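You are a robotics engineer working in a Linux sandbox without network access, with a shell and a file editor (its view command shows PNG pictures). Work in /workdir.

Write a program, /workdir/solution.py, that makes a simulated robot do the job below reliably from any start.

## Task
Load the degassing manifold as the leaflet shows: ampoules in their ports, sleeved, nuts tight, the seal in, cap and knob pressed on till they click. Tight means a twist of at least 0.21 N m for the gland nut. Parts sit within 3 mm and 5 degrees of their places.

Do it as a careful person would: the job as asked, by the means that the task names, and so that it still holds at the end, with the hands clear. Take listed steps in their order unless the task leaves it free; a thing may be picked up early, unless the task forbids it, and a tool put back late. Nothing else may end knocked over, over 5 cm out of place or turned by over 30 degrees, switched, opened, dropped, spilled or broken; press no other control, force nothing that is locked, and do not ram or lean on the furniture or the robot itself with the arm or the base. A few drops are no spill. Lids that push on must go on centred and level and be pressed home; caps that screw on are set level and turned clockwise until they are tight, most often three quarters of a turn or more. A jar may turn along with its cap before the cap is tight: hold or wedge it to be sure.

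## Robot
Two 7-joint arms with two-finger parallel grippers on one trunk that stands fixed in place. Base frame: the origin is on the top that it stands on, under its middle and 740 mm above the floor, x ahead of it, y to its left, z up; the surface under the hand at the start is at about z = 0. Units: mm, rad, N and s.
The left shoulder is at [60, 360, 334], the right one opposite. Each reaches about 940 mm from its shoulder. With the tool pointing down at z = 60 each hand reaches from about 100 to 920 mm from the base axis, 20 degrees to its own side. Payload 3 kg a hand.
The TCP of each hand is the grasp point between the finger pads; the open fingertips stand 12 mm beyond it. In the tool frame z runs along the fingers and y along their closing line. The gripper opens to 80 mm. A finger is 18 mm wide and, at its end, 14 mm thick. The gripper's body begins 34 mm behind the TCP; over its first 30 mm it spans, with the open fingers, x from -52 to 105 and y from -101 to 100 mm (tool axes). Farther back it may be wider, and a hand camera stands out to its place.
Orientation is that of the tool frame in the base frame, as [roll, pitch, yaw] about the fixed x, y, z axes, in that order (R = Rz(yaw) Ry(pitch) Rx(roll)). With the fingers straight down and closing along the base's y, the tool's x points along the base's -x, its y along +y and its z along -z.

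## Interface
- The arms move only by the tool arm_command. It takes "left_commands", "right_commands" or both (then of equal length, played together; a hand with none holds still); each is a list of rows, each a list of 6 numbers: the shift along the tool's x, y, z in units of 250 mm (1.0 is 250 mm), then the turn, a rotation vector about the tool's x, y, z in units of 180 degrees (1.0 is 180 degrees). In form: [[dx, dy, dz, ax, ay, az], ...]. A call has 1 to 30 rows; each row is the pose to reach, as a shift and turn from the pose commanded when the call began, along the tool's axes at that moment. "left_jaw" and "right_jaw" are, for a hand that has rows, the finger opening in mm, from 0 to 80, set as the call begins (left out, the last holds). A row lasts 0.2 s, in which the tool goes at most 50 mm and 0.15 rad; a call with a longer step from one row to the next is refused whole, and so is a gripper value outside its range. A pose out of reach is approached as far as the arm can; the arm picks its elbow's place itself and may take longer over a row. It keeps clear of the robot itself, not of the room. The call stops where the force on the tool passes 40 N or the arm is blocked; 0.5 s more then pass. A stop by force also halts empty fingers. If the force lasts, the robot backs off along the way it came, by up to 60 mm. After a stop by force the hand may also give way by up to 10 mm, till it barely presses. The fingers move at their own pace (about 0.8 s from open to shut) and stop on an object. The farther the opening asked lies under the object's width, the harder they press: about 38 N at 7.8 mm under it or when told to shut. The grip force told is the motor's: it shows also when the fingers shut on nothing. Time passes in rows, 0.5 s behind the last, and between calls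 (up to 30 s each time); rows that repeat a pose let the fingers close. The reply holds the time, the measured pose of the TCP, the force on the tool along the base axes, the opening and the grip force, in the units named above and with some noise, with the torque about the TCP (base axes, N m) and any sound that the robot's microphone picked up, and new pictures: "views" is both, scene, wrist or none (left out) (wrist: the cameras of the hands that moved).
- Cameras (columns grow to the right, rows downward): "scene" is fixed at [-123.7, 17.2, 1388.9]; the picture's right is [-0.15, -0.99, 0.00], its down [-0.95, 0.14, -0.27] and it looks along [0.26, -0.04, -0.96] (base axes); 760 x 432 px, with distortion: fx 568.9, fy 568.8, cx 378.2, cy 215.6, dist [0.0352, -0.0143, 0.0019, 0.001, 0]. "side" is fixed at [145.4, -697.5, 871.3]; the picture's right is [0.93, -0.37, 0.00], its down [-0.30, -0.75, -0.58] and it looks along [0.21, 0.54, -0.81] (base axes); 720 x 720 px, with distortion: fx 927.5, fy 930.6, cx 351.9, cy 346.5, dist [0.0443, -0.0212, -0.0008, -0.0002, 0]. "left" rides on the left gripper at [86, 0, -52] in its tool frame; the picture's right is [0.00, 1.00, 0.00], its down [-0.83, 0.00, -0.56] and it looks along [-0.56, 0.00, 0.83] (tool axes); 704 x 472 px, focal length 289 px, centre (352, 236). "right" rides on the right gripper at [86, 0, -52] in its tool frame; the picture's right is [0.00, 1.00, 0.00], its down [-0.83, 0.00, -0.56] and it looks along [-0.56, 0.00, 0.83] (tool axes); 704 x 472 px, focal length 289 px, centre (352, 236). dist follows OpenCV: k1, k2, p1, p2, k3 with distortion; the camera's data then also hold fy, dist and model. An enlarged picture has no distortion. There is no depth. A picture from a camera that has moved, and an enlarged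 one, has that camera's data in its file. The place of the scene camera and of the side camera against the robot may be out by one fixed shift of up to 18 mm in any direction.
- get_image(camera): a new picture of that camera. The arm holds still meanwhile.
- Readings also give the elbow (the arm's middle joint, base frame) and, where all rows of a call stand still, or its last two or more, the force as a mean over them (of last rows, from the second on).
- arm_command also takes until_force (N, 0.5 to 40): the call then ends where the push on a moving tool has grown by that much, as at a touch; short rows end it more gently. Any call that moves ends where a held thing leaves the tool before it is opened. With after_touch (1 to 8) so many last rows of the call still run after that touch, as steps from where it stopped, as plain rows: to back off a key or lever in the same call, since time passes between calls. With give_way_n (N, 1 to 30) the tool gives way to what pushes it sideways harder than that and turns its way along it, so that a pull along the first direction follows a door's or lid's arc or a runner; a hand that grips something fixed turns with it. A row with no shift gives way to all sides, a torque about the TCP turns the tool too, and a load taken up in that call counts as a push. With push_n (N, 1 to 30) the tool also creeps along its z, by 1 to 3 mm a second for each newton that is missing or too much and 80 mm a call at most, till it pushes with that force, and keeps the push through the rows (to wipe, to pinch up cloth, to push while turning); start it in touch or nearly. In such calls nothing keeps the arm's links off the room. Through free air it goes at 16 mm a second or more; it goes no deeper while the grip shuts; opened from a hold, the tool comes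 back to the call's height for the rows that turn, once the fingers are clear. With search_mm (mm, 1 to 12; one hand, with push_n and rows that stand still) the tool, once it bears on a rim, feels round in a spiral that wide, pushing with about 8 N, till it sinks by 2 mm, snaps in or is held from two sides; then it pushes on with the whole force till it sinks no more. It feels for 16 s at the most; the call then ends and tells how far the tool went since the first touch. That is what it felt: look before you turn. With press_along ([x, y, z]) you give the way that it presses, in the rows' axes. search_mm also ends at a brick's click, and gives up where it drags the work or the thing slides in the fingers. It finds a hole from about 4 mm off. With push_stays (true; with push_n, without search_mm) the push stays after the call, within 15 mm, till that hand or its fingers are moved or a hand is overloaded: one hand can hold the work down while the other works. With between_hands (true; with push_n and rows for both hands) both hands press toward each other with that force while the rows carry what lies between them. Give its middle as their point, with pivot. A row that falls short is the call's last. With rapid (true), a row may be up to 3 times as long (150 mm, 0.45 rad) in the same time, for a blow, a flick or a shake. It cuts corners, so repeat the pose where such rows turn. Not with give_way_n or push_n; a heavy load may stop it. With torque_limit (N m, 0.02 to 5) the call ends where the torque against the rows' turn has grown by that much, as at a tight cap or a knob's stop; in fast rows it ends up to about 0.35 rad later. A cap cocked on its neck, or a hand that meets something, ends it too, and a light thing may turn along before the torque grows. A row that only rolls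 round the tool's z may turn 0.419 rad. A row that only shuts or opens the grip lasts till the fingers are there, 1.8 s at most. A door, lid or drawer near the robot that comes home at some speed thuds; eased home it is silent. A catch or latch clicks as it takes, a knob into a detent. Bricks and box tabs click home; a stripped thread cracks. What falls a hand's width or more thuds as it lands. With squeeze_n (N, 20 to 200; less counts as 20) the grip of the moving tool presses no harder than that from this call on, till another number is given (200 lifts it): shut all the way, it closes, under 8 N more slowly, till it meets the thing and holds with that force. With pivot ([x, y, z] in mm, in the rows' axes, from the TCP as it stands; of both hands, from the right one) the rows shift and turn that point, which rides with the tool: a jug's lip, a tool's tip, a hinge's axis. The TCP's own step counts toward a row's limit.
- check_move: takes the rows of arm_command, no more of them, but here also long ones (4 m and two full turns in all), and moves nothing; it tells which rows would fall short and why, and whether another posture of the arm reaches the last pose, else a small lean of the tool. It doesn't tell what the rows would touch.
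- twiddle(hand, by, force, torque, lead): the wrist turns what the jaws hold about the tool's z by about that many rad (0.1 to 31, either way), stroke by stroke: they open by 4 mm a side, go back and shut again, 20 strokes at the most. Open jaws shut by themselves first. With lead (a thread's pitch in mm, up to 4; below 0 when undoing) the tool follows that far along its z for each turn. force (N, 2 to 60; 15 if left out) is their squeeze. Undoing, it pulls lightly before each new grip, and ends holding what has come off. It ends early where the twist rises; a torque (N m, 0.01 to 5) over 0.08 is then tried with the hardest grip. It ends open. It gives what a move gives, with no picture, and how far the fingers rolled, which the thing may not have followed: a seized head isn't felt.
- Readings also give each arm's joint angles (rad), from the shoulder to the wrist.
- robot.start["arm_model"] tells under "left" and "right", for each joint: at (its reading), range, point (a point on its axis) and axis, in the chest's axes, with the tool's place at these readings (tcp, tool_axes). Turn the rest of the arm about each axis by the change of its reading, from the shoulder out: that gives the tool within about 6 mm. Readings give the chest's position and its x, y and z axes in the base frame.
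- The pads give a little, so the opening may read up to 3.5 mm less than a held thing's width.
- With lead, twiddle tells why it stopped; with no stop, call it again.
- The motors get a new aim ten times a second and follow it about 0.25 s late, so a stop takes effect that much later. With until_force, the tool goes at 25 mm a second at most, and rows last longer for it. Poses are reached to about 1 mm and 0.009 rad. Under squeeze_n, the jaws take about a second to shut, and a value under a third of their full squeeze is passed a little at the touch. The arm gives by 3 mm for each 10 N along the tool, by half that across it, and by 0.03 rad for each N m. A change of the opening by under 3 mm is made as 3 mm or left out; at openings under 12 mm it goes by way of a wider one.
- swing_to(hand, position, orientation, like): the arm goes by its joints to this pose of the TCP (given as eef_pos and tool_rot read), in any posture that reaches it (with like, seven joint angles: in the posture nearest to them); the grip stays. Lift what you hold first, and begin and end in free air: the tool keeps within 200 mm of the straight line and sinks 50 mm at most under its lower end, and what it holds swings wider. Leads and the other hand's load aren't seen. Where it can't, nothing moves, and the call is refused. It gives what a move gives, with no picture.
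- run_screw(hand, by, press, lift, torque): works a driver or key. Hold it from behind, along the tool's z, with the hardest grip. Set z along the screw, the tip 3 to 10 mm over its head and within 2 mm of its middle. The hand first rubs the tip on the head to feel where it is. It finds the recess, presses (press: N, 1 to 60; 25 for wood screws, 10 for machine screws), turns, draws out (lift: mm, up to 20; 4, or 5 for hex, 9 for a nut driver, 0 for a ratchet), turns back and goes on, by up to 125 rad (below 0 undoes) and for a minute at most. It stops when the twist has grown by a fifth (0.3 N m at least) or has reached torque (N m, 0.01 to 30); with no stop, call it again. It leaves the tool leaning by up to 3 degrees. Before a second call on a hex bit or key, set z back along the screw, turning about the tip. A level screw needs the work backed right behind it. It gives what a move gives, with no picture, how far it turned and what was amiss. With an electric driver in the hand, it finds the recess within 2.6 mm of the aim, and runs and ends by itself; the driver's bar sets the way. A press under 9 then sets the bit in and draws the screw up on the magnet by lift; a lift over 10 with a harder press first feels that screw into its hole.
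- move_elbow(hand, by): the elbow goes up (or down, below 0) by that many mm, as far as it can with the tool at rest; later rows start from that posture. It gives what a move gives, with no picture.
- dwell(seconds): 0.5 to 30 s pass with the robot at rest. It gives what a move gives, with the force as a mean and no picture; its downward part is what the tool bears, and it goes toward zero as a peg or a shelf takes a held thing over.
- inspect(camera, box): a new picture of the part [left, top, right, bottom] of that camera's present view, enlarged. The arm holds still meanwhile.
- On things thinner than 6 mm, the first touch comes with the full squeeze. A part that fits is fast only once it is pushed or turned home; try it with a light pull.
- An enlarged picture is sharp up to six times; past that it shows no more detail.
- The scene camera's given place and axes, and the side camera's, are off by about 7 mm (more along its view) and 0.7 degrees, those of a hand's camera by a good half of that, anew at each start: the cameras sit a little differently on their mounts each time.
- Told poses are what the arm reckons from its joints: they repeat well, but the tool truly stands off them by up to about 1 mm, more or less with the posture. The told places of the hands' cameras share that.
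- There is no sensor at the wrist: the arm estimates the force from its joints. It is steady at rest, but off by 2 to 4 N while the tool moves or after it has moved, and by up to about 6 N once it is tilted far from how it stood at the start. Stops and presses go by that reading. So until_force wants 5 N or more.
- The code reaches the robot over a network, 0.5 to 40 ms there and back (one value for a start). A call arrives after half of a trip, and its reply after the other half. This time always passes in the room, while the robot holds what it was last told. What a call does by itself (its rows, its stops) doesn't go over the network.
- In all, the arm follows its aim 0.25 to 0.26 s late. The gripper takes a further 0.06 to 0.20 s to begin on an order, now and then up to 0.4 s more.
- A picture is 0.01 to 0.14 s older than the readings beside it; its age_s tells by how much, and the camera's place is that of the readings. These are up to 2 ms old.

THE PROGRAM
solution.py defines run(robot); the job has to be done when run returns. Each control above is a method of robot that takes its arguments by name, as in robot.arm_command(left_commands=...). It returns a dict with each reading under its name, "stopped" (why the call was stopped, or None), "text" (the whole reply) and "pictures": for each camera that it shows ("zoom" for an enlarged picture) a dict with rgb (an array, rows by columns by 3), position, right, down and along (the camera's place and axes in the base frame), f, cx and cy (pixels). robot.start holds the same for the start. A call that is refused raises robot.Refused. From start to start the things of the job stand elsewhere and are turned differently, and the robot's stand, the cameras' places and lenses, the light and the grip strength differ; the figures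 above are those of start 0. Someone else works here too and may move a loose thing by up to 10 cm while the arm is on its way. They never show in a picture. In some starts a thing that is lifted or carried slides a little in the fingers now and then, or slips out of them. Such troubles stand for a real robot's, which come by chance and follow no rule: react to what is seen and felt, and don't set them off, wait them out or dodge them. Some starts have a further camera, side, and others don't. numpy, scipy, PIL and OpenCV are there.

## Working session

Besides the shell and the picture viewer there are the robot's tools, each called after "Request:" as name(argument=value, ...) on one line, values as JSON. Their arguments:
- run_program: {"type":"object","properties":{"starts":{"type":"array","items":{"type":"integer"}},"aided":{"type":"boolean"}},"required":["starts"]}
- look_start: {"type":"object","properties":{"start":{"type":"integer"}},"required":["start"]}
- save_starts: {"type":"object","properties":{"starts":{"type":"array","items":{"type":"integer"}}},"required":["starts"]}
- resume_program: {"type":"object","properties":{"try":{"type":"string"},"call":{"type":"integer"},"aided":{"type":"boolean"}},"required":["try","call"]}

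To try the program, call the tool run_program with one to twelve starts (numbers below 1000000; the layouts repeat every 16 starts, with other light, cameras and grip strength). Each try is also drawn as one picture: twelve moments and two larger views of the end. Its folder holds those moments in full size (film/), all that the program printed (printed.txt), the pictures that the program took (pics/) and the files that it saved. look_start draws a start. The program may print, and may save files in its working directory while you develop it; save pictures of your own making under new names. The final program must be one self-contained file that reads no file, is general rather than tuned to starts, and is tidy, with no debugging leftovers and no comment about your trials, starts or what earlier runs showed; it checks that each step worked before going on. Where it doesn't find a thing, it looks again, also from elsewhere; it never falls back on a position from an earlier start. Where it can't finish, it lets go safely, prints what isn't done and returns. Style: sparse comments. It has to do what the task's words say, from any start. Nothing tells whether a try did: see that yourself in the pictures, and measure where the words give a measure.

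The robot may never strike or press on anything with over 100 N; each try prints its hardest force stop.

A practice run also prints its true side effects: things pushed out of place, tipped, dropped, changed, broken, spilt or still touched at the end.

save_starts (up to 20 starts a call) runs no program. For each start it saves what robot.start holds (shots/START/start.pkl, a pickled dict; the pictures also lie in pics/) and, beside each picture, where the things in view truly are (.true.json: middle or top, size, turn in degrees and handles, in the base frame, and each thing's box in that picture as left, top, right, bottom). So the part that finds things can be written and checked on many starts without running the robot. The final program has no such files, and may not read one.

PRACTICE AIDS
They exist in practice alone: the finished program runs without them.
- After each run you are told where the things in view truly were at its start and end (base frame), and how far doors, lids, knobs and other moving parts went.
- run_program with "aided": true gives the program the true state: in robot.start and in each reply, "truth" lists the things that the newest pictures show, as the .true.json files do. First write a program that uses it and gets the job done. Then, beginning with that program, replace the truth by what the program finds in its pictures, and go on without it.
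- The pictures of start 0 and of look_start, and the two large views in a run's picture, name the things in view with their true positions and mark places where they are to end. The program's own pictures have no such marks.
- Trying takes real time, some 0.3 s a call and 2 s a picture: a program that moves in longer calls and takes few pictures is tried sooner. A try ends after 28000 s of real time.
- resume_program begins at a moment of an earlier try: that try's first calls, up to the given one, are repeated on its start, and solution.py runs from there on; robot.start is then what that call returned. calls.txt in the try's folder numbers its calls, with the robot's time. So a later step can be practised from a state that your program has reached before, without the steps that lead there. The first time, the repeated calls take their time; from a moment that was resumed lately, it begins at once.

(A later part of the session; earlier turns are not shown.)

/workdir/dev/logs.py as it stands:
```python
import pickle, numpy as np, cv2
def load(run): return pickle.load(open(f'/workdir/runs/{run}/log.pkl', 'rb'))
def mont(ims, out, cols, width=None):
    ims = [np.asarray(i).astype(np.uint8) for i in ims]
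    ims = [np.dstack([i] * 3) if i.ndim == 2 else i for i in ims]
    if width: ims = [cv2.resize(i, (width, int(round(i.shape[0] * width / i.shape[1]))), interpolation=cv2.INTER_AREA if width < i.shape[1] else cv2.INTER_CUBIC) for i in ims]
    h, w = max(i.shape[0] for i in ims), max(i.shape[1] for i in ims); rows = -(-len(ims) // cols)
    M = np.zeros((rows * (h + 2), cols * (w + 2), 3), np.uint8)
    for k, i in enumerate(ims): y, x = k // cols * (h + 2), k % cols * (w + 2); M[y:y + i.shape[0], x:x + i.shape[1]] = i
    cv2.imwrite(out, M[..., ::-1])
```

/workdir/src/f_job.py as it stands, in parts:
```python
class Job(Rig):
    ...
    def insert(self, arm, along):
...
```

Request:
run_program(starts=[17,18,20,21,22,23,25,26,28,29,30,31], aided=true)

```text
start 17: the program ran to its end; ended at 691 s after 498 calls; force stops 0; side effects: none; picture: runs/019_start17/film.png
truly, at the start (base frame, mm): green banded ampoule middle [406.0, 129.0, 32.0], turned -90.0 degrees; seal sleeve middle [445.0, 337.0, 6.0], turned 94.0 degrees; red banded ampoule middle [406.0, 213.0, 32.0], turned -90.0 degrees; seal sleeve middle [191.0, 179.0, 6.0], turned 37.0 degrees; yellow banded ampoule middle [406.0, 87.0, 32.0], turned -90.0 degrees; seal sleeve middle [257.0, 406.0, 6.0], turned 113.0 degrees; blue banded ampoule middle [406.0, 171.0, 32.0], turned -90.0 degrees; seal sleeve middle [386.0, 421.0, 6.0], turned -60.0 degrees; port seal middle [384.0, 495.0, 6.0], turned -179.0 degrees; gland nut middle [326.0, -238.0, 12.0], turned -34.0 degrees; gland nut middle [101.0, 159.0, 12.0], turned -157.0 degrees; gland nut middle [204.0, -115.0, 12.0], turned -146.0 degrees; gland nut middle [446.0, 72.0, 12.0], turned -6.0 degrees; port cap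 middle [218.0, 523.0, 10.0], turned -4.0 degrees; vent knob middle [292.0, -117.0, 9.0], turned -93.0 degrees; manifold leaflet middle [580.0, 150.0, 133.0], turned -90.0 degrees
truly, at the end (base frame, mm): green banded ampoule middle [286.0, 243.0, 70.0], turned -60.0 degrees; seal sleeve middle [286.0, 119.0, 60.0], turned 154.0 degrees; red banded ampoule middle [286.0, 182.0, 70.0], turned -60.0 degrees; seal sleeve middle [286.0, 182.0, 60.0], turned 7.0 degrees; yellow banded ampoule middle [286.0, 120.0, 70.0], turned -74.0 degrees; seal sleeve middle [286.0, 243.0, 60.0], turned 173.0 degrees; blue banded ampoule middle [286.0, 57.0, 70.0], turned -60.0 degrees; seal sleeve middle [286.0, 56.0, 60.0], turned -136.0 degrees; port seal middle [286.0, 305.0, 60.0], turned 113.0 degrees; gland nut middle [286.0, 57.0, 58.0], turned -46.0 degrees; gland nut middle [286.0, 181.0, 58.0], turned 145.0 degrees; gland nut middle [286.0, 119.0, 58.0], turned -123.0 degrees; gland nut middle [286.0, 243.0, 58.0], turned 25.0 degrees; port cap middle [286.0, 305.0, 59.0], turned 71.0 degrees; vent knob middle [286.0, -5.0, 63.0], turned -93.0 degrees

start 18: the program ran to its end; ended at 814 s after 593 calls; force stops 0; side effects: none; picture: runs/019_start18/film.png
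truly, at the start (base frame, mm): green banded ampoule middle [356.0, 129.0, 32.0], turned -90.0 degrees; seal sleeve middle [361.0, 470.0, 6.0], turned 78.0 degrees; red banded ampoule middle [356.0, 213.0, 32.0], turned -90.0 degrees; seal sleeve middle [135.0, 233.0, 6.0], turned 130.0 degrees; yellow banded ampoule middle [356.0, 87.0, 32.0], turned -90.0 degrees; seal sleeve middle [54.0, 490.0, 6.0], turned -129.0 degrees; blue banded ampoule middle [356.0, 171.0, 32.0], turned -90.0 degrees; seal sleeve middle [57.0, 231.0, 6.0], turned 71.0 degrees; port seal middle [152.0, 437.0, 6.0], turned 121.0 degrees; gland nut middle [450.0, -29.0, 12.0], turned -126.0 degrees; gland nut middle [80.0, 35.0, 12.0], turned 97.0 degrees; gland nut middle [372.0, -188.0, 12.0], turned -119.0 degrees; gland nut middle [199.0, -109.0, 12.0], turned -2.0 degrees; port cap middle [230.0, 418.0, 10.0], turned -135.0 degrees; vent knob middle [59.0, 98.0, 9.0], turned 68.0 degrees; manifold leaflet middle [493.0, 247.0, 133.0], turned -91.0 degrees
truly, at the end (base frame, mm): green banded ampoule middle [236.0, 243.0, 70.0], turned -75.0 degrees; seal sleeve middle [237.0, 57.0, 60.0], turned -12.0 degrees; red banded ampoule middle [237.0, 181.0, 70.0], turned -60.0 degrees; seal sleeve middle [236.0, 120.0, 60.0], turned 121.0 degrees; yellow banded ampoule middle [236.0, 119.0, 70.0], turned -60.0 degrees; seal sleeve middle [236.0, 181.0, 60.0], turned 97.0 degrees; blue banded ampoule middle [236.0, 57.0, 70.0], turned -60.0 degrees; seal sleeve middle [236.0, 243.0, 60.0], turned 41.0 degrees; port seal middle [237.0, 305.0, 60.0], turned -164.0 degrees; gland nut middle [236.0, 243.0, 58.0], turned -92.0 degrees; gland nut middle [236.0, 119.0, 58.0], turned -2.0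 degrees; gland nut middle [236.0, 181.0, 58.0], turned -138.0 degrees; gland nut middle [236.0, 57.0, 58.0], turned 17.0 degrees; port cap middle [236.0, 305.0, 59.0], turned -83.0 degrees; vent knob middle [236.0, -5.0, 63.0], turned -52.0 degrees

start 20: the program ran to its end; ended at 526 s after 394 calls; force stops 0; side effects: none; picture: runs/019_start20/film.png
truly, at the start (base frame, mm): green banded ampoule middle [456.0, -21.0, 32.0], turned -90.0 degrees; seal sleeve middle [205.0, -4.0, 6.0], turned -144.0 degrees; red banded ampoule middle [456.0, 63.0, 32.0], turned -90.0 degrees; seal sleeve middle [449.0, 374.0, 6.0], turned -94.0 degrees; yellow banded ampoule middle [456.0, -63.0, 32.0], turned -90.0 degrees; seal sleeve middle [370.0, 381.0, 6.0], turned -37.0 degrees; blue banded ampoule middle [456.0, 21.0, 32.0], turned -90.0 degrees; seal sleeve middle [256.0, 311.0, 6.0], turned 21.0 degrees; port seal middle [289.0, 387.0, 6.0], turned 9.0 degrees; gland nut middle [421.0, -278.0, 12.0], turned 176.0 degrees; gland nut middle [496.0, -90.0, 12.0], turned 94.0 degrees; gland nut middle [284.0, -298.0, 12.0], turned -179.0 degrees; gland nut middle [303.0, -429.0, 12.0], turned -165.0 degrees; port cap middle [150.0, 85.0, 10.0], turned 163.0 degrees; vent knob middle [213.0, -303.0, 9.0], turned 145.0 degrees; manifold leaflet middle [630.0, 0.0, 133.0], turned -90.0 degrees
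truly, at the end (base frame, mm): green banded ampoule middle [336.0, 93.0, 70.0], turned -120.0 degrees; seal sleeve middle [337.0, -31.0, 60.0], turned -144.0 degrees; red banded ampoule middle [336.0, 31.0, 70.0], turned -120.0 degrees; seal sleeve middle [336.0, -93.0, 60.0], turned -131.0 degrees; yellow banded ampoule middle [336.0, -31.0, 70.0], turned -120.0 degrees; seal sleeve middle [336.0, 93.0, 60.0], turned -126.0 degrees; blue banded ampoule middle [336.0, -93.0, 70.0], turned -122.0 degrees; seal sleeve middle [336.0, 32.0, 60.0], turned 6.0 degrees; port seal middle [289.0, 387.0, 6.0], turned 9.0 degrees; gland nut middle [336.0, 93.0, 58.0], turned 176.0 degrees; gland nut middle [336.0, -31.0, 58.0], turned 35.0 degrees; gland nut middle [336.0, 31.0, 58.0], turned -165.0 degrees; gland nut middle [506.0, 373.0, 15.0], turned -19.0 degrees; port cap middle [150.0, 85.0, 10.0], turned 163.0 degrees; vent knob middle [203.0, -102.0, 9.0], turned -170.0 degrees; degassing manifold block middle [336.0, 0.0, 33.0], turned -90.0 degrees
FAILED Mishap('the nut would not go in')

start 21: the program ran to its end; ended at 478 s after 370 calls; force stops 0; side effects: none; picture: runs/019_start21/film.png
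truly, at the start (base frame, mm): green banded ampoule middle [456.0, 129.0, 32.0], turned -90.0 degrees; seal sleeve middle [168.0, 158.0, 6.0], turned 159.0 degrees; red banded ampoule middle [456.0, 213.0, 32.0], turned -90.0 degrees; seal sleeve middle [429.0, 483.0, 6.0], turned 5.0 degrees; yellow banded ampoule middle [456.0, 87.0, 32.0], turned -90.0 degrees; seal sleeve middle [238.0, 261.0, 6.0], turned 138.0 degrees; blue banded ampoule middle [456.0, 171.0, 32.0], turned -90.0 degrees; seal sleeve middle [483.0, 321.0, 6.0], turned 20.0 degrees; port seal middle [216.0, 481.0, 6.0], turned -79.0 degrees; gland nut middle [466.0, -8.0, 12.0], turned 133.0 degrees; gland nut middle [310.0, -139.0, 12.0], turned -97.0 degrees; gland nut middle [410.0, -173.0, 12.0], turned 136.0 degrees; gland nut middle [209.0, -150.0, 12.0], turned 176.0 degrees; port cap middle [431.0, 372.0, 10.0], turned 78.0 degrees; vent knob middle [501.0, -100.0, 9.0], turned 72.0 degrees; manifold leaflet middle [630.0, 150.0, 133.0], turned -90.0 degrees
truly, at the end (base frame, mm): green banded ampoule middle [336.0, 243.0, 70.0], turned -90.0 degrees; seal sleeve middle [336.0, 244.0, 60.0], turned 143.0 degrees; red banded ampoule middle [336.0, 181.0, 70.0], turned -105.0 degrees; seal sleeve middle [336.0, 57.0, 60.0], turned -55.0 degrees; yellow banded ampoule middle [336.0, 119.0, 70.0], turned -90.0 degrees; seal sleeve middle [336.0, 181.0, 60.0], turned 108.0 degrees; blue banded ampoule middle [336.0, 57.0, 70.0], turned -105.0 degrees; seal sleeve middle [336.0, 119.0, 60.0], turned -22.0 degrees; port seal middle [240.0, -80.0, 6.0], turned 94.0 degrees; gland nut middle [336.0, 243.0, 58.0], turned 170.0 degrees; gland nut middle [340.0, -88.0, 12.0], turned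 89.0 degrees; gland nut middle [336.0, 181.0, 58.0], turned 154.0 degrees; gland nut middle [336.0, 119.0, 58.0], turned -168.0 degrees; port cap middle [431.0, 372.0, 10.0], turned 78.0 degrees; vent knob middle [501.0, -100.0, 9.0], turned 72.0 degrees; degassing manifold block middle [336.0, 150.0, 33.0], turned -90.0 degrees
FAILED Mishap('the nut would not go in')

start 22: the program ran to its end; ended at 210 s after 180 calls; force stops 0; side effects: none; picture: runs/019_start22/film.png
truly, at the start (base frame, mm): green banded ampoule middle [456.0, -121.0, 32.0], turned -90.0 degrees; seal sleeve middle [490.0, -86.0, 6.0], turned 106.0 degrees; red banded ampoule middle [456.0, -37.0, 32.0], turned -90.0 degrees; seal sleeve middle [270.0, 261.0, 6.0], turned -17.0 degrees; yellow banded ampoule middle [456.0, -163.0, 32.0], turned -90.0 degrees; seal sleeve middle [495.0, -7.0, 6.0], turned 60.0 degrees; blue banded ampoule middle [456.0, -79.0, 32.0], turned -90.0 degrees; seal sleeve middle [195.0, -53.0, 6.0], turned 100.0 degrees; port seal middle [468.0, 73.0, 6.0], turned -46.0 degrees; gland nut middle [240.0, -114.0, 12.0], turned 65.0 degrees; gland nut middle [482.0, -324.0, 12.0], turned -4.0 degrees; gland nut middle [421.0, -200.0, 12.0], turned -91.0 degrees; gland nut middle [181.0, -231.0, 12.0], turned -79.0 degrees; port cap middle [463.0, 293.0, 10.0], turned 82.0 degrees; vent knob middle [219.0, -420.0, 9.0], turned 125.0 degrees; manifold leaflet middle [630.0, -112.0, 133.0], turned -90.0 degrees
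truly, at the end (base frame, mm): green banded ampoule middle [336.0, -8.0, 70.0], turned -60.0 degrees; seal sleeve middle [490.0, -86.0, 6.0], turned 106.0 degrees; red banded ampoule middle [336.0, -69.0, 70.0], turned -90.0 degrees; seal sleeve middle [336.0, -69.0, 60.0], turned -17.0 degrees; yellow banded ampoule middle [336.0, -132.0, 70.0], turned -75.0 degrees; seal sleeve middle [501.0, -45.0, 6.0], turned 58.0 degrees; blue banded ampoule middle [336.0, -193.0, 70.0], turned -90.0 degrees; seal sleeve middle [336.0, -8.0, 60.0], turned 99.0 degrees; port seal middle [468.0, 73.0, 6.0], turned -46.0 degrees; gland nut middle [240.0, -114.0, 12.0], turned 65.0 degrees; gland nut middle [482.0, -324.0, 12.0], turned -4.0 degrees; gland nut middle [421.0, -200.0, 12.0], turned -91.0 degrees; gland nut middle [181.0, -231.0, 12.0], turned -79.0 degrees; port cap middle [463.0, 293.0, 10.0], turned 82.0 degrees; vent knob middle [541.0, 340.0, 9.0], turned 36.0 degrees; degassing manifold block middle [336.0, -100.0, 33.0], turned -90.0 degrees
FAILED Mishap('the sleeve would not go in')

start 23: the program ran to its end; ended at 745 s after 541 calls; force stops 0; side effects: none; picture: runs/019_start23/film.png
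truly, at the start (base frame, mm): green banded ampoule middle [456.0, -221.0, 32.0], turned -90.0 degrees; seal sleeve middle [474.0, 115.0, 6.0], turned 21.0 degrees; red banded ampoule middle [456.0, -137.0, 32.0], turned -90.0 degrees; seal sleeve middle [177.0, 104.0, 6.0], turned 142.0 degrees; yellow banded ampoule middle [456.0, -263.0, 32.0], turned -90.0 degrees; seal sleeve middle [549.0, 48.0, 6.0], turned 2.0 degrees; blue banded ampoule middle [456.0, -179.0, 32.0], turned -90.0 degrees; seal sleeve middle [137.0, -134.0, 6.0], turned -122.0 degrees; port seal middle [364.0, 100.0, 6.0], turned 20.0 degrees; gland nut middle [453.0, -361.0, 12.0], turned 151.0 degrees; gland nut middle [154.0, -484.0, 12.0], turned 31.0 degrees; gland nut middle [309.0, -475.0, 12.0], turned -77.0 degrees; gland nut middle [208.0, -254.0, 12.0], turned 103.0 degrees; port cap middle [203.0, -79.0, 10.0], turned 162.0 degrees; vent knob middle [287.0, -540.0, 9.0], turned -168.0 degrees; manifold leaflet middle [626.0, -253.0, 133.0], turned -90.0 degrees
truly, at the end (base frame, mm): green banded ampoule middle [336.0, -107.0, 70.0], turned -60.0 degrees; seal sleeve middle [337.0, -169.0, 60.0], turned -24.0 degrees; red banded ampoule middle [337.0, -169.0, 70.0], turned -90.0 degrees; seal sleeve middle [337.0, -293.0, 60.0], turned 83.0 degrees; yellow banded ampoule middle [337.0, -231.0, 70.0], turned -75.0 degrees; seal sleeve middle [337.0, -107.0, 60.0], turned -46.0 degrees; blue banded ampoule middle [336.0, -293.0, 70.0], turned -90.0 degrees; seal sleeve middle [337.0, -231.0, 60.0], turned -108.0 degrees; port seal middle [336.0, -46.0, 60.0], turned -11.0 degrees; gland nut middle [336.0, -231.0, 58.0], turned -177.0 degrees; gland nut middle [336.0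, -107.0, 58.0], turned -56.0 degrees; gland nut middle [336.0, -293.0, 58.0], turned 86.0 degrees; gland nut middle [336.0, -169.0, 58.0], turned 112.0 degrees; port cap middle [336.0, -45.0, 59.0], turned -169.0 degrees; vent knob middle [336.0, -355.0, 64.0], turned -86.0 degrees

start 25: the program ran to its end; ended at 756 s after 530 calls; force stops 0; side effects: none; picture: runs/019_start25/film.png
truly, at the start (base frame, mm): green banded ampoule middle [406.0, 229.0, 32.0], turned -90.0 degrees; seal sleeve middle [403.0, 409.0, 6.0], turned 139.0 degrees; red banded ampoule middle [406.0, 313.0, 32.0], turned -90.0 degrees; seal sleeve middle [392.0, 503.0, 6.0], turned 101.0 degrees; yellow banded ampoule middle [406.0, 187.0, 32.0], turned -90.0 degrees; seal sleeve middle [274.0, 518.0, 6.0], turned -146.0 degrees; blue banded ampoule middle [406.0, 271.0, 32.0], turned -90.0 degrees; seal sleeve middle [471.0, 558.0, 6.0], turned 30.0 degrees; port seal middle [259.0, 596.0, 6.0], turned 83.0 degrees; gland nut middle [242.0, -36.0, 12.0], turned 6.0 degrees; gland nut middle [327.0, -118.0, 12.0], turned 29.0 degrees; gland nut middle [393.0, -20.0, 12.0], turned -163.0 degrees; gland nut middle [149.0, -7.0, 12.0], turned -12.0 degrees; port cap middle [111.0, 246.0, 10.0], turned -121.0 degrees; vent knob middle [418.0, 101.0, 9.0], turned 46.0 degrees; manifold leaflet middle [571.0, 230.0, 133.0], turned -93.0 degrees
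truly, at the end (base frame, mm): green banded ampoule middle [286.0, 343.0, 70.0], turned -60.0 degrees; seal sleeve middle [286.0, 281.0, 60.0], turned 102.0 degrees; red banded ampoule middle [286.0, 281.0, 70.0], turned -45.0 degrees; seal sleeve middle [286.0, 220.0, 60.0], turned 48.0 degrees; yellow banded ampoule middle [286.0, 219.0, 70.0], turned -75.0 degrees; seal sleeve middle [286.0, 343.0, 60.0], turned 161.0 degrees; blue banded ampoule middle [286.0, 157.0, 70.0], turned -45.0 degrees; seal sleeve middle [286.0, 158.0, 60.0], turned -30.0 degrees; port seal middle [286.0, 405.0, 60.0], turned -161.0 degrees; gland nut middle [286.0, 281.0, 58.0], turned 11.0 degrees; gland nut middle [286.0, 157.0, 58.0], turned -4.0 degrees; gland nut middle [286.0, 343.0, 58.0], turned -132.0 degrees; gland nut middle [286.0, 219.0, 58.0], turned -24.0 degrees; port cap middle [286.0, 405.0, 59.0], turned 176.0 degrees; vent knob middle [286.0, 95.0, 63.0], turned 77.0 degrees

start 26: the program ran to its end; ended at 372 s after 297 calls; force stops 0; side effects: none; picture: runs/019_start26/film.png
truly, at the start (base frame, mm): green banded ampoule middle [356.0, 179.0, 32.0], turned -90.0 degrees; seal sleeve middle [97.0, 222.0, 6.0], turned 103.0 degrees; red banded ampoule middle [356.0, 263.0, 32.0], turned -90.0 degrees; seal sleeve middle [357.0, 529.0, 6.0], turned 45.0 degrees; yellow banded ampoule middle [356.0, 137.0, 32.0], turned -90.0 degrees; seal sleeve middle [410.0, 415.0, 6.0], turned -24.0 degrees; blue banded ampoule middle [356.0, 221.0, 32.0], turned -90.0 degrees; seal sleeve middle [129.0, 264.0, 6.0], turned -39.0 degrees; port seal middle [153.0, 465.0, 6.0], turned -37.0 degrees; gland nut middle [33.0, -153.0, 12.0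], turned -130.0 degrees; gland nut middle [346.0, -84.0, 12.0], turned -67.0 degrees; gland nut middle [186.0, -193.0, 12.0], turned -111.0 degrees; gland nut middle [233.0, -100.0, 12.0], turned 61.0 degrees; port cap middle [419.0, 561.0, 10.0], turned -22.0 degrees; vent knob middle [127.0, 139.0, 9.0], turned -38.0 degrees; manifold leaflet middle [517.0, 115.0, 133.0], turned -94.0 degrees
truly, at the end (base frame, mm): green banded ampoule middle [236.0, 294.0, 70.0], turned -75.0 degrees; seal sleeve middle [236.0, 294.0, 60.0], turned -8.0 degrees; red banded ampoule middle [236.0, 231.0, 70.0], turned -75.0 degrees; seal sleeve middle [236.0, 231.0, 60.0], turned 76.0 degrees; yellow banded ampoule middle [236.0, 169.0, 70.0], turned -90.0 degrees; seal sleeve middle [236.0, 170.0, 60.0], turned -24.0 degrees; blue banded ampoule middle [236.0, 107.0, 70.0], turned -105.0 degrees; seal sleeve middle [129.0, 264.0, 6.0], turned -39.0 degrees; port seal middle [481.0, 399.0, 6.0], turned 21.0 degrees; gland nut middle [140.0, -119.0, 12.0], turned -145.0 degrees; gland nut middle [346.0, -84.0, 12.0], turned -67.0 degrees; gland nut middle [186.0, -193.0, 12.0], turned -111.0 degrees; gland nut middle [233.0, -100.0, 12.0], turned 61.0 degrees; port cap middle [419.0, 561.0, 10.0], turned -22.0 degrees; vent knob middle [127.0, 139.0, 9.0], turned -38.0 degrees; degassing manifold block middle [236.0, 200.0, 33.0], turned -90.0 degrees
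FAILED Mishap('the sleeve would not go in')

start 28: the program ran to its end; ended at 704 s after 499 calls; force stops 0; side effects: none; picture: runs/019_start28/film.png
truly, at the start (base frame, mm): green banded ampoule middle [456.0, 179.0, 32.0], turned -90.0 degrees; seal sleeve middle [150.0, 242.0, 6.0], turned -133.0 degrees; red banded ampoule middle [456.0, 263.0, 32.0], turned -90.0 degrees; seal sleeve middle [300.0, 540.0, 6.0], turned -31.0 degrees; yellow banded ampoule middle [456.0, 137.0, 32.0], turned -90.0 degrees; seal sleeve middle [177.0, 307.0, 6.0], turned -56.0 degrees; blue banded ampoule middle [456.0, 221.0, 32.0], turned -90.0 degrees; seal sleeve middle [415.0, 493.0, 6.0], turned -49.0 degrees; port seal middle [449.0, 335.0, 6.0], turned 9.0 degrees; gland nut middle [195.0, -224.0, 12.0], turned 154.0 degrees; gland nut middle [466.0, -66.0, 12.0], turned -5.0 degrees; gland nut middle [147.0, 17.0, 12.0], turned -74.0 degrees; gland nut middle [365.0, -53.0, 12.0], turned 113.0 degrees; port cap middle [240.0, 489.0, 10.0], turned -25.0 degrees; vent knob middle [147.0, 132.0, 9.0], turned -9.0 degrees; manifold leaflet middle [605.0, 146.0, 133.0], turned -88.0 degrees
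truly, at the end (base frame, mm): green banded ampoule middle [336.0, 293.0, 70.0], turned -60.0 degrees; seal sleeve middle [336.0, 293.0, 60.0], turned 180.0 degrees; red banded ampoule middle [336.0, 231.0, 70.0], turned -60.0 degrees; seal sleeve middle [336.0, 169.0, 60.0], turned -85.0 degrees; yellow banded ampoule middle [336.0, 169.0, 70.0], turned -75.0 degrees; seal sleeve middle [335.0, 231.0, 60.0], turned 81.0 degrees; blue banded ampoule middle [336.0, 107.0, 70.0], turned -45.0 degrees; seal sleeve middle [335.0, 107.0, 60.0], turned -109.0 degrees; port seal middle [335.0, 355.0, 60.0], turned 83.0 degrees; gland nut middle [336.0, 107.0, 58.0], turned 172.0 degrees; gland nut middle [336.0, 293.0, 58.0], turned 60.0 degrees; gland nut middle [336.0, 169.0, 58.0], turned -146.0 degrees; gland nut middle [336.0, 231.0, 58.0], turned 100.0 degrees; port cap middle [336.0, 355.0, 59.0], turned -116.0 degrees; vent knob middle [336.0, 45.0, 63.0], turned -39.0 degrees

start 29: the program ran to its end; ended at 564 s after 420 calls; force stops 0; side effects: none; picture: runs/019_start29/film.png
truly, at the start (base frame, mm): green banded ampoule middle [456.0, -21.0, 32.0], turned -90.0 degrees; seal sleeve middle [419.0, 129.0, 6.0], turned -91.0 degrees; red banded ampoule middle [456.0, 63.0, 32.0], turned -90.0 degrees; seal sleeve middle [135.0, 162.0, 6.0], turned -90.0 degrees; yellow banded ampoule middle [456.0, -63.0, 32.0], turned -90.0 degrees; seal sleeve middle [202.0, 149.0, 6.0], turned 40.0 degrees; blue banded ampoule middle [456.0, 21.0, 32.0], turned -90.0 degrees; seal sleeve middle [315.0, 252.0, 6.0], turned -175.0 degrees; port seal middle [474.0, 353.0, 6.0], turned -28.0 degrees; gland nut middle [363.0, -268.0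, 12.0], turned 135.0 degrees; gland nut middle [173.0, -91.0, 12.0], turned 75.0 degrees; gland nut middle [444.0, -207.0, 12.0], turned 177.0 degrees; gland nut middle [143.0, -176.0, 12.0], turned 41.0 degrees; port cap middle [177.0, -21.0, 10.0], turned 81.0 degrees; vent knob middle [222.0, -176.0, 9.0], turned 48.0 degrees; manifold leaflet middle [618.0, 72.0, 133.0], turned -93.0 degrees
truly, at the end (base frame, mm): green banded ampoule middle [335.0, 94.0, 70.0], turned -60.0 degrees; seal sleeve middle [335.0, -31.0, 60.0], turned -121.0 degrees; red banded ampoule middle [335.0, 31.0, 70.0], turned -60.0 degrees; seal sleeve middle [335.0, -93.0, 60.0], turned -120.0 degrees; yellow banded ampoule middle [335.0, -31.0, 70.0], turned -60.0 degrees; seal sleeve middle [335.0, 93.0, 60.0], turned 26.0 degrees; blue banded ampoule middle [336.0, -93.0, 70.0], turned -61.0 degrees; seal sleeve middle [335.0, 31.0, 60.0], turned -174.0 degrees; port seal middle [335.0, 155.0, 60.0], turned -27.0 degrees; gland nut middle [335.0, -93.0, 58.0], turned 95.0 degrees; gland nut middle [335.0, 31.0, 58.0], turned 91.0 degrees; gland nut middle [335.0, 93.0, 58.0], turned -167.0 degrees; gland nut middle [335.0, -31.0, 58.0], turned 65.0 degrees; port cap middle [335.0, 155.0, 59.0], turned 141.0 degrees; vent knob middle [335.0, -155.0, 64.0], turned 65.0 degrees

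start 30: the program ran to its end; ended at 559 s after 420 calls; force stops 0; side effects: none; picture: runs/019_start30/film.png
truly, at the start (base frame, mm): green banded ampoule middle [456.0, -221.0, 32.0], turned -90.0 degrees; seal sleeve middle [399.0, 171.0, 6.0], turned 142.0 degrees; red banded ampoule middle [456.0, -137.0, 32.0], turned -90.0 degrees; seal sleeve middle [227.0, 79.0, 6.0], turned -150.0 degrees; yellow banded ampoule middle [456.0, -263.0, 32.0], turned -90.0 degrees; seal sleeve middle [423.0, -141.0, 6.0], turned 85.0 degrees; blue banded ampoule middle [456.0, -179.0, 32.0], turned -90.0 degrees; seal sleeve middle [499.0, 83.0, 6.0], turned 108.0 degrees; port seal middle [457.0, 35.0, 6.0], turned 146.0 degrees; gland nut middle [231.0, -605.0, 12.0], turned 131.0 degrees; gland nut middle [209.0, -302.0, 12.0], turned -171.0 degrees; gland nut middle [483.0, -376.0, 12.0], turned -23.0 degrees; gland nut middle [254.0, -463.0, 12.0], turned 17.0 degrees; port cap middle [156.0, -24.0, 10.0], turned 44.0 degrees; vent knob middle [389.0, -536.0, 9.0], turned -2.0 degrees; manifold leaflet middle [630.0, -200.0, 133.0], turned -90.0 degrees
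truly, at the end (base frame, mm): green banded ampoule middle [336.0, -107.0, 70.0], turned -75.0 degrees; seal sleeve middle [337.0, -231.0, 60.0], turned 97.0 degrees; red banded ampoule middle [336.0, -169.0, 70.0], turned -90.0 degrees; seal sleeve middle [337.0, -294.0, 60.0], turned -164.0 degrees; yellow banded ampoule middle [336.0, -231.0, 70.0], turned -75.0 degrees; seal sleeve middle [336.0, -169.0, 60.0], turned 137.0 degrees; blue banded ampoule middle [336.0, -293.0, 70.0], turned -90.0 degrees; seal sleeve middle [336.0, -107.0, 60.0], turned 62.0 degrees; port seal middle [457.0, 35.0, 6.0], turned 146.0 degrees; gland nut middle [336.0, -169.0, 58.0], turned -174.0 degrees; gland nut middle [336.0, -107.0, 58.0], turned -154.0 degrees; gland nut middle [336.0, -231.0, 58.0], turned 27.0 degrees; gland nut middle [381.0, -502.0, 15.0], turned 77.0 degrees; port cap middle [156.0, -24.0, 10.0], turned 44.0 degrees; vent knob middle [389.0, -536.0, 9.0], turned -2.0 degrees; degassing manifold block middle [336.0, -200.0, 33.0], turned -90.0 degrees
FAILED Mishap('the left arm was held up')

start 31: the program ran to its end; ended at 652 s after 464 calls; force stops 0; side effects: none; picture: runs/019_start31/film.png
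truly, at the start (base frame, mm): green banded ampoule middle [456.0, 79.0, 32.0], turned -90.0 degrees; seal sleeve middle [412.0, 373.0, 6.0], turned 176.0 degrees; red banded ampoule middle [456.0, 163.0, 32.0], turned -90.0 degrees; seal sleeve middle [425.0, 214.0, 6.0], turned 152.0 degrees; yellow banded ampoule middle [456.0, 37.0, 32.0], turned -90.0 degrees; seal sleeve middle [343.0, 512.0, 6.0], turned -5.0 degrees; blue banded ampoule middle [456.0, 121.0, 32.0], turned -90.0 degrees; seal sleeve middle [262.0, 416.0, 6.0], turned -145.0 degrees; port seal middle [469.0, 392.0, 6.0], turned 161.0 degrees; gland nut middle [366.0, -180.0, 12.0], turned 95.0 degrees; gland nut middle [213.0, -5.0, 12.0], turned -29.0 degrees; gland nut middle [432.0, -92.0, 12.0], turned 3.0 degrees; gland nut middle [288.0, -251.0, 12.0], turned 136.0 degrees; port cap middle [188.0, 118.0, 10.0], turned -132.0 degrees; vent knob middle [528.0, -226.0, 9.0], turned 166.0 degrees; manifold leaflet middle [624.0, 99.0, 133.0], turned -90.0 degrees
truly, at the end (base frame, mm): green banded ampoule middle [336.0, 193.0, 70.0], turned -60.0 degrees; seal sleeve middle [336.0, 69.0, 60.0], turned 99.0 degrees; red banded ampoule middle [336.0, 131.0, 70.0], turned -60.0 degrees; seal sleeve middle [336.0, 194.0, 60.0], turned 137.0 degrees; yellow banded ampoule middle [336.0, 69.0, 70.0], turned -75.0 degrees; seal sleeve middle [336.0, 6.0, 60.0], turned -95.0 degrees; blue banded ampoule middle [336.0, 7.0, 70.0], turned -60.0 degrees; seal sleeve middle [336.0, 131.0, 60.0], turned 132.0 degrees; port seal middle [337.0, 255.0, 60.0], turned -155.0 degrees; gland nut middle [336.0, 69.0, 58.0], turned 82.0 degrees; gland nut middle [336.0, 131.0, 58.0], turned -66.0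 degrees; gland nut middle [336.0, 193.0, 58.0], turned 49.0 degrees; gland nut middle [336.0, 7.0, 58.0], turned 140.0 degrees; port cap middle [336.0, 255.0, 59.0], turned -147.0 degrees; vent knob middle [336.0, -55.0, 63.0], turned -164.0 degrees
```

```bash
cd /workdir; for s in 17 18 20 21 22 23 25 28 29 30 31; do echo "-- $s"; grep -h "REFUSED\|MISHAP\|MOVED\|MISSED\|TIPPED\|no truth\|heard: [^s]\|out of\|left the\|block" runs/019_start$s/out.txt | cut -c1-170 | uniq -f2 | head -12; awk '/in hand/{s=$0; sub(/.*change \[/,"",s); sub(/\].*/,"",s); split(s,a," "); if (a[1]^2+a[2]^2+a[3]^2>3) print}' runs/019_start$s/out.txt; done
```

```text
-- 17
44 REFUSED swing_to {'position': array([418.59, 202.96, 119.04]), 'like': array([-0.21,  0.06,  0.83,  2.77,  1.34, -0.02, -0.72])} it found no way there; nothing moved
57 76.7 MOVED Part(kind='nut', foot=array([101., 159.,   0.]), colour=None)
-- 18
222 298.4 MISSED 0.0
227 302.4 MOVED Part(kind='sleeve', foot=array([341., -20.,   0.]), colour=None)
-- 20
274 362.3 MOVED Part(kind='nut', foot=array([540., 360.,   0.]), colour=None)
284 371.9 arm_command ['stopped in row 4 (left hand): the held thing left the tool; ']
284 371.9 MISHAP nut 31 the part slipped out of the fingers
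287 374.1 TIPPED {'name': 'gland nut', 'centre': [506.0, 373.0, 15.0], 'size': [31.0, 29.0, 23.0], 'yaw': -19.0, 'tilt': 90, 'foot_top_z': [-5.0, 34.0]}
376 515.2 MISHAP nut -93 no nut is in sight
379 517.2 TIPPED {'name': 'gland nut', 'centre': [506.0, 373.0, 15.0], 'size': [31.0, 29.0, 23.0], 'yaw': -19.0, 'tilt': 90, 'foot_top_z': [-5.0, 34.0]}
379 517.2 MISHAP nut -93 no nut is in sight
382 518.9 TIPPED {'name': 'gland nut', 'centre': [506.0, 373.0, 15.0], 'size': [31.0, 29.0, 23.0], 'yaw': -19.0, 'tilt': 90, 'foot_top_z': [-5.0, 34.0]}
382 518.9 MISHAP nut -93 no nut is in sight
385 520.7 TIPPED {'name': 'gland nut', 'centre': [506.0, 373.0, 15.0], 'size': [31.0, 29.0, 23.0], 'yaw': -19.0, 'tilt': 90, 'foot_top_z': [-5.0, 34.0]}
385 520.7 MISHAP nut -93 no nut is in sight
388 522.5 TIPPED {'name': 'gland nut', 'centre': [506.0, 373.0, 15.0], 'size': [31.0, 29.0, 23.0], 'yaw': -19.0, 'tilt': 90, 'foot_top_z': [-5.0, 34.0]}
109 143.6 in hand [-0.19  0.01 55.4 ] change [-0.4   0.01 10.1 ] tilt 0 w 11.3
143 181.2 in hand [-0.5   0.23 55.  ] change [-0.88  0.23  9.8 ] tilt 1 w 11.3
-- 21
158 194.0 MOVED Part(kind='sleeve', foot=array([483., 321.,   0.]), colour=None)
304 396.4 swing_to ['stopped (right hand): the held thing left the tool; the comm']
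304 396.4 MISHAP nut -31 the part slipped out of the fingers
307 398.6 TIPPED {'name': 'gland nut', 'centre': [340.0, -88.0, 12.0], 'size': [31.0, 29.0, 23.0], 'yaw': 89.0, 'tilt': 180, 'foot_top_z': [0.0, 23.0]}
352 467.3 MISHAP nut -93 no nut is in sight
355 469.3 TIPPED {'name': 'gland nut', 'centre': [340.0, -88.0, 12.0], 'size': [31.0, 29.0, 23.0], 'yaw': 89.0, 'tilt': 180, 'foot_top_z': [0.0, 23.0]}
355 469.3 MISHAP nut -93 no nut is in sight
358 471.1 TIPPED {'name': 'gland nut', 'centre': [340.0, -88.0, 12.0], 'size': [31.0, 29.0, 23.0], 'yaw': 89.0, 'tilt': 180, 'foot_top_z': [0.0, 23.0]}
358 471.1 MISHAP nut -93 no nut is in sight
361 472.8 TIPPED {'name': 'gland nut', 'centre': [340.0, -88.0, 12.0], 'size': [31.0, 29.0, 23.0], 'yaw': 89.0, 'tilt': 180, 'foot_top_z': [0.0, 23.0]}
361 472.8 MISHAP nut -93 no nut is in sight
364 474.6 TIPPED {'name': 'gland nut', 'centre': [340.0, -88.0, 12.0], 'size': [31.0, 29.0, 23.0], 'yaw': 89.0, 'tilt': 180, 'foot_top_z': [0.0, 23.0]}
-- 22
140 167.7 MOVED Part(kind='sleeve', foot=array([495.,  -7.,   0.]), colour=None)
162 194.9 MISHAP sleeve -31 the sleeve is out of reach
-- 23
59 REFUSED swing_to {'position': array([289.51, -74.38, 201.79]), 'like': array([ 0.16, -0.59,  0.96,  2.93,  1.28,  0.47, -0.14])} it found no way there; nothing moved
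60 REFUSED swing_to {'position': array([ 427.76, -237.05,  171.66]), 'like': array([-0.34, -0.23,  0.91,  2.8 ,  1.76,  0.13, -0.37])} it found no way there; nothing move
78 REFUSED swing_to {'position': array([458.83, -41.17,  59.99]), 'like': array([ 0.52,  0.42,  0.08,  2.5 , -0.29, -0.08,  0.1 ])} it found no way there; nothing moved
79 REFUSED swing_to {'position': array([ 488.74, -158.75,   99.19]), 'like': array([ 0.32,  0.31, -0.12,  2.56, -1.15, -0.22,  0.33])} it found no way there; nothing move
81 REFUSED swing_to {'position': array([458.83, -41.17,  59.99]), 'like': array([ 0.52,  0.42,  0.08,  2.5 , -0.29, -0.08,  0.1 ])} it found no way there; nothing moved
488 682.4 MOVED Part(kind='cap', foot=array([203., -79.,   0.]), colour=None)
-- 25
69 99.3 MOVED Part(kind='cap', foot=array([111., 246.,   0.]), colour=None)
480 REFUSED swing_to {'position': array([286. , 405. , 100.5]), 'like': array([-1.11,  0.15,  1.04,  2.73,  2.76, -0.36, -0.77])} it found no way there; nothing moved
-- 28
52 73.5 MOVED Part(kind='cap', foot=array([240., 489.,   0.]), colour=None)
-- 29
-- 30
60 REFUSED swing_to {'position': array([ 494.37, -217.29,  124.52]), 'like': array([ 0.03,  0.12,  0.31,  2.72,  0.17, -0.  , -1.3 ])} it found no way there; nothing move
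61 REFUSED swing_to {'position': array([ 465.77, -407.22,  102.97]), 'like': array([-0.49,  0.16,  0.58,  2.75,  1.1 , -0.12, -1.07])} it found no way there; nothing move
62 83.6 swing_to ['stopped (right hand): the held thing left the tool; the comm']
62 83.6 MISHAP corner the part slipped out of the fingers
65 85.9 TIPPED {'name': 'gland nut', 'centre': [381.0, -502.0, 15.0], 'size': [31.0, 29.0, 23.0], 'yaw': 77.0, 'tilt': 90, 'foot_top_z': [0.0, 30.0]}
178 226.9 MISSED 0.0
183 231.1 MOVED Part(kind='sleeve', foot=array([ 423., -141.,    0.]), colour=None)
183 231.1 TIPPED {'name': 'gland nut', 'centre': [381.0, -502.0, 15.0], 'size': [31.0, 29.0, 23.0], 'yaw': 77.0, 'tilt': 90, 'foot_top_z': [0.0, 30.0]}
407 550.8 MISHAP nut -93 no nut is in sight
410 553.0 TIPPED {'name': 'gland nut', 'centre': [381.0, -502.0, 15.0], 'size': [31.0, 29.0, 23.0], 'yaw': 77.0, 'tilt': 90, 'foot_top_z': [0.0, 30.0]}
410 553.0 MISHAP nut -93 no nut is in sight
413 554.9 TIPPED {'name': 'gland nut', 'centre': [381.0, -502.0, 15.0], 'size': [31.0, 29.0, 23.0], 'yaw': 77.0, 'tilt': 90, 'foot_top_z': [0.0, 30.0]}
-- 31
```

```bash
cd /workdir
cat >> dev/logs.py <<'EOF'
RUNS = [f'015_start{s}' for s in (0, 3, 8, 12)] + [f'019_start{s}' for s in (17, 18, 20, 21, 22, 23, 25, 26, 28, 29, 30, 31)]
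EOF
python3 - <<'EOF'
import sys; sys.path.insert(0,'/workdir/dev'); from logs import *
mont([load(r)[i%2]['pic']['rgb'] for i,r in enumerate(RUNS)],'/tmp/m.png',4,480)
EOF
```

```text
(no output)
```

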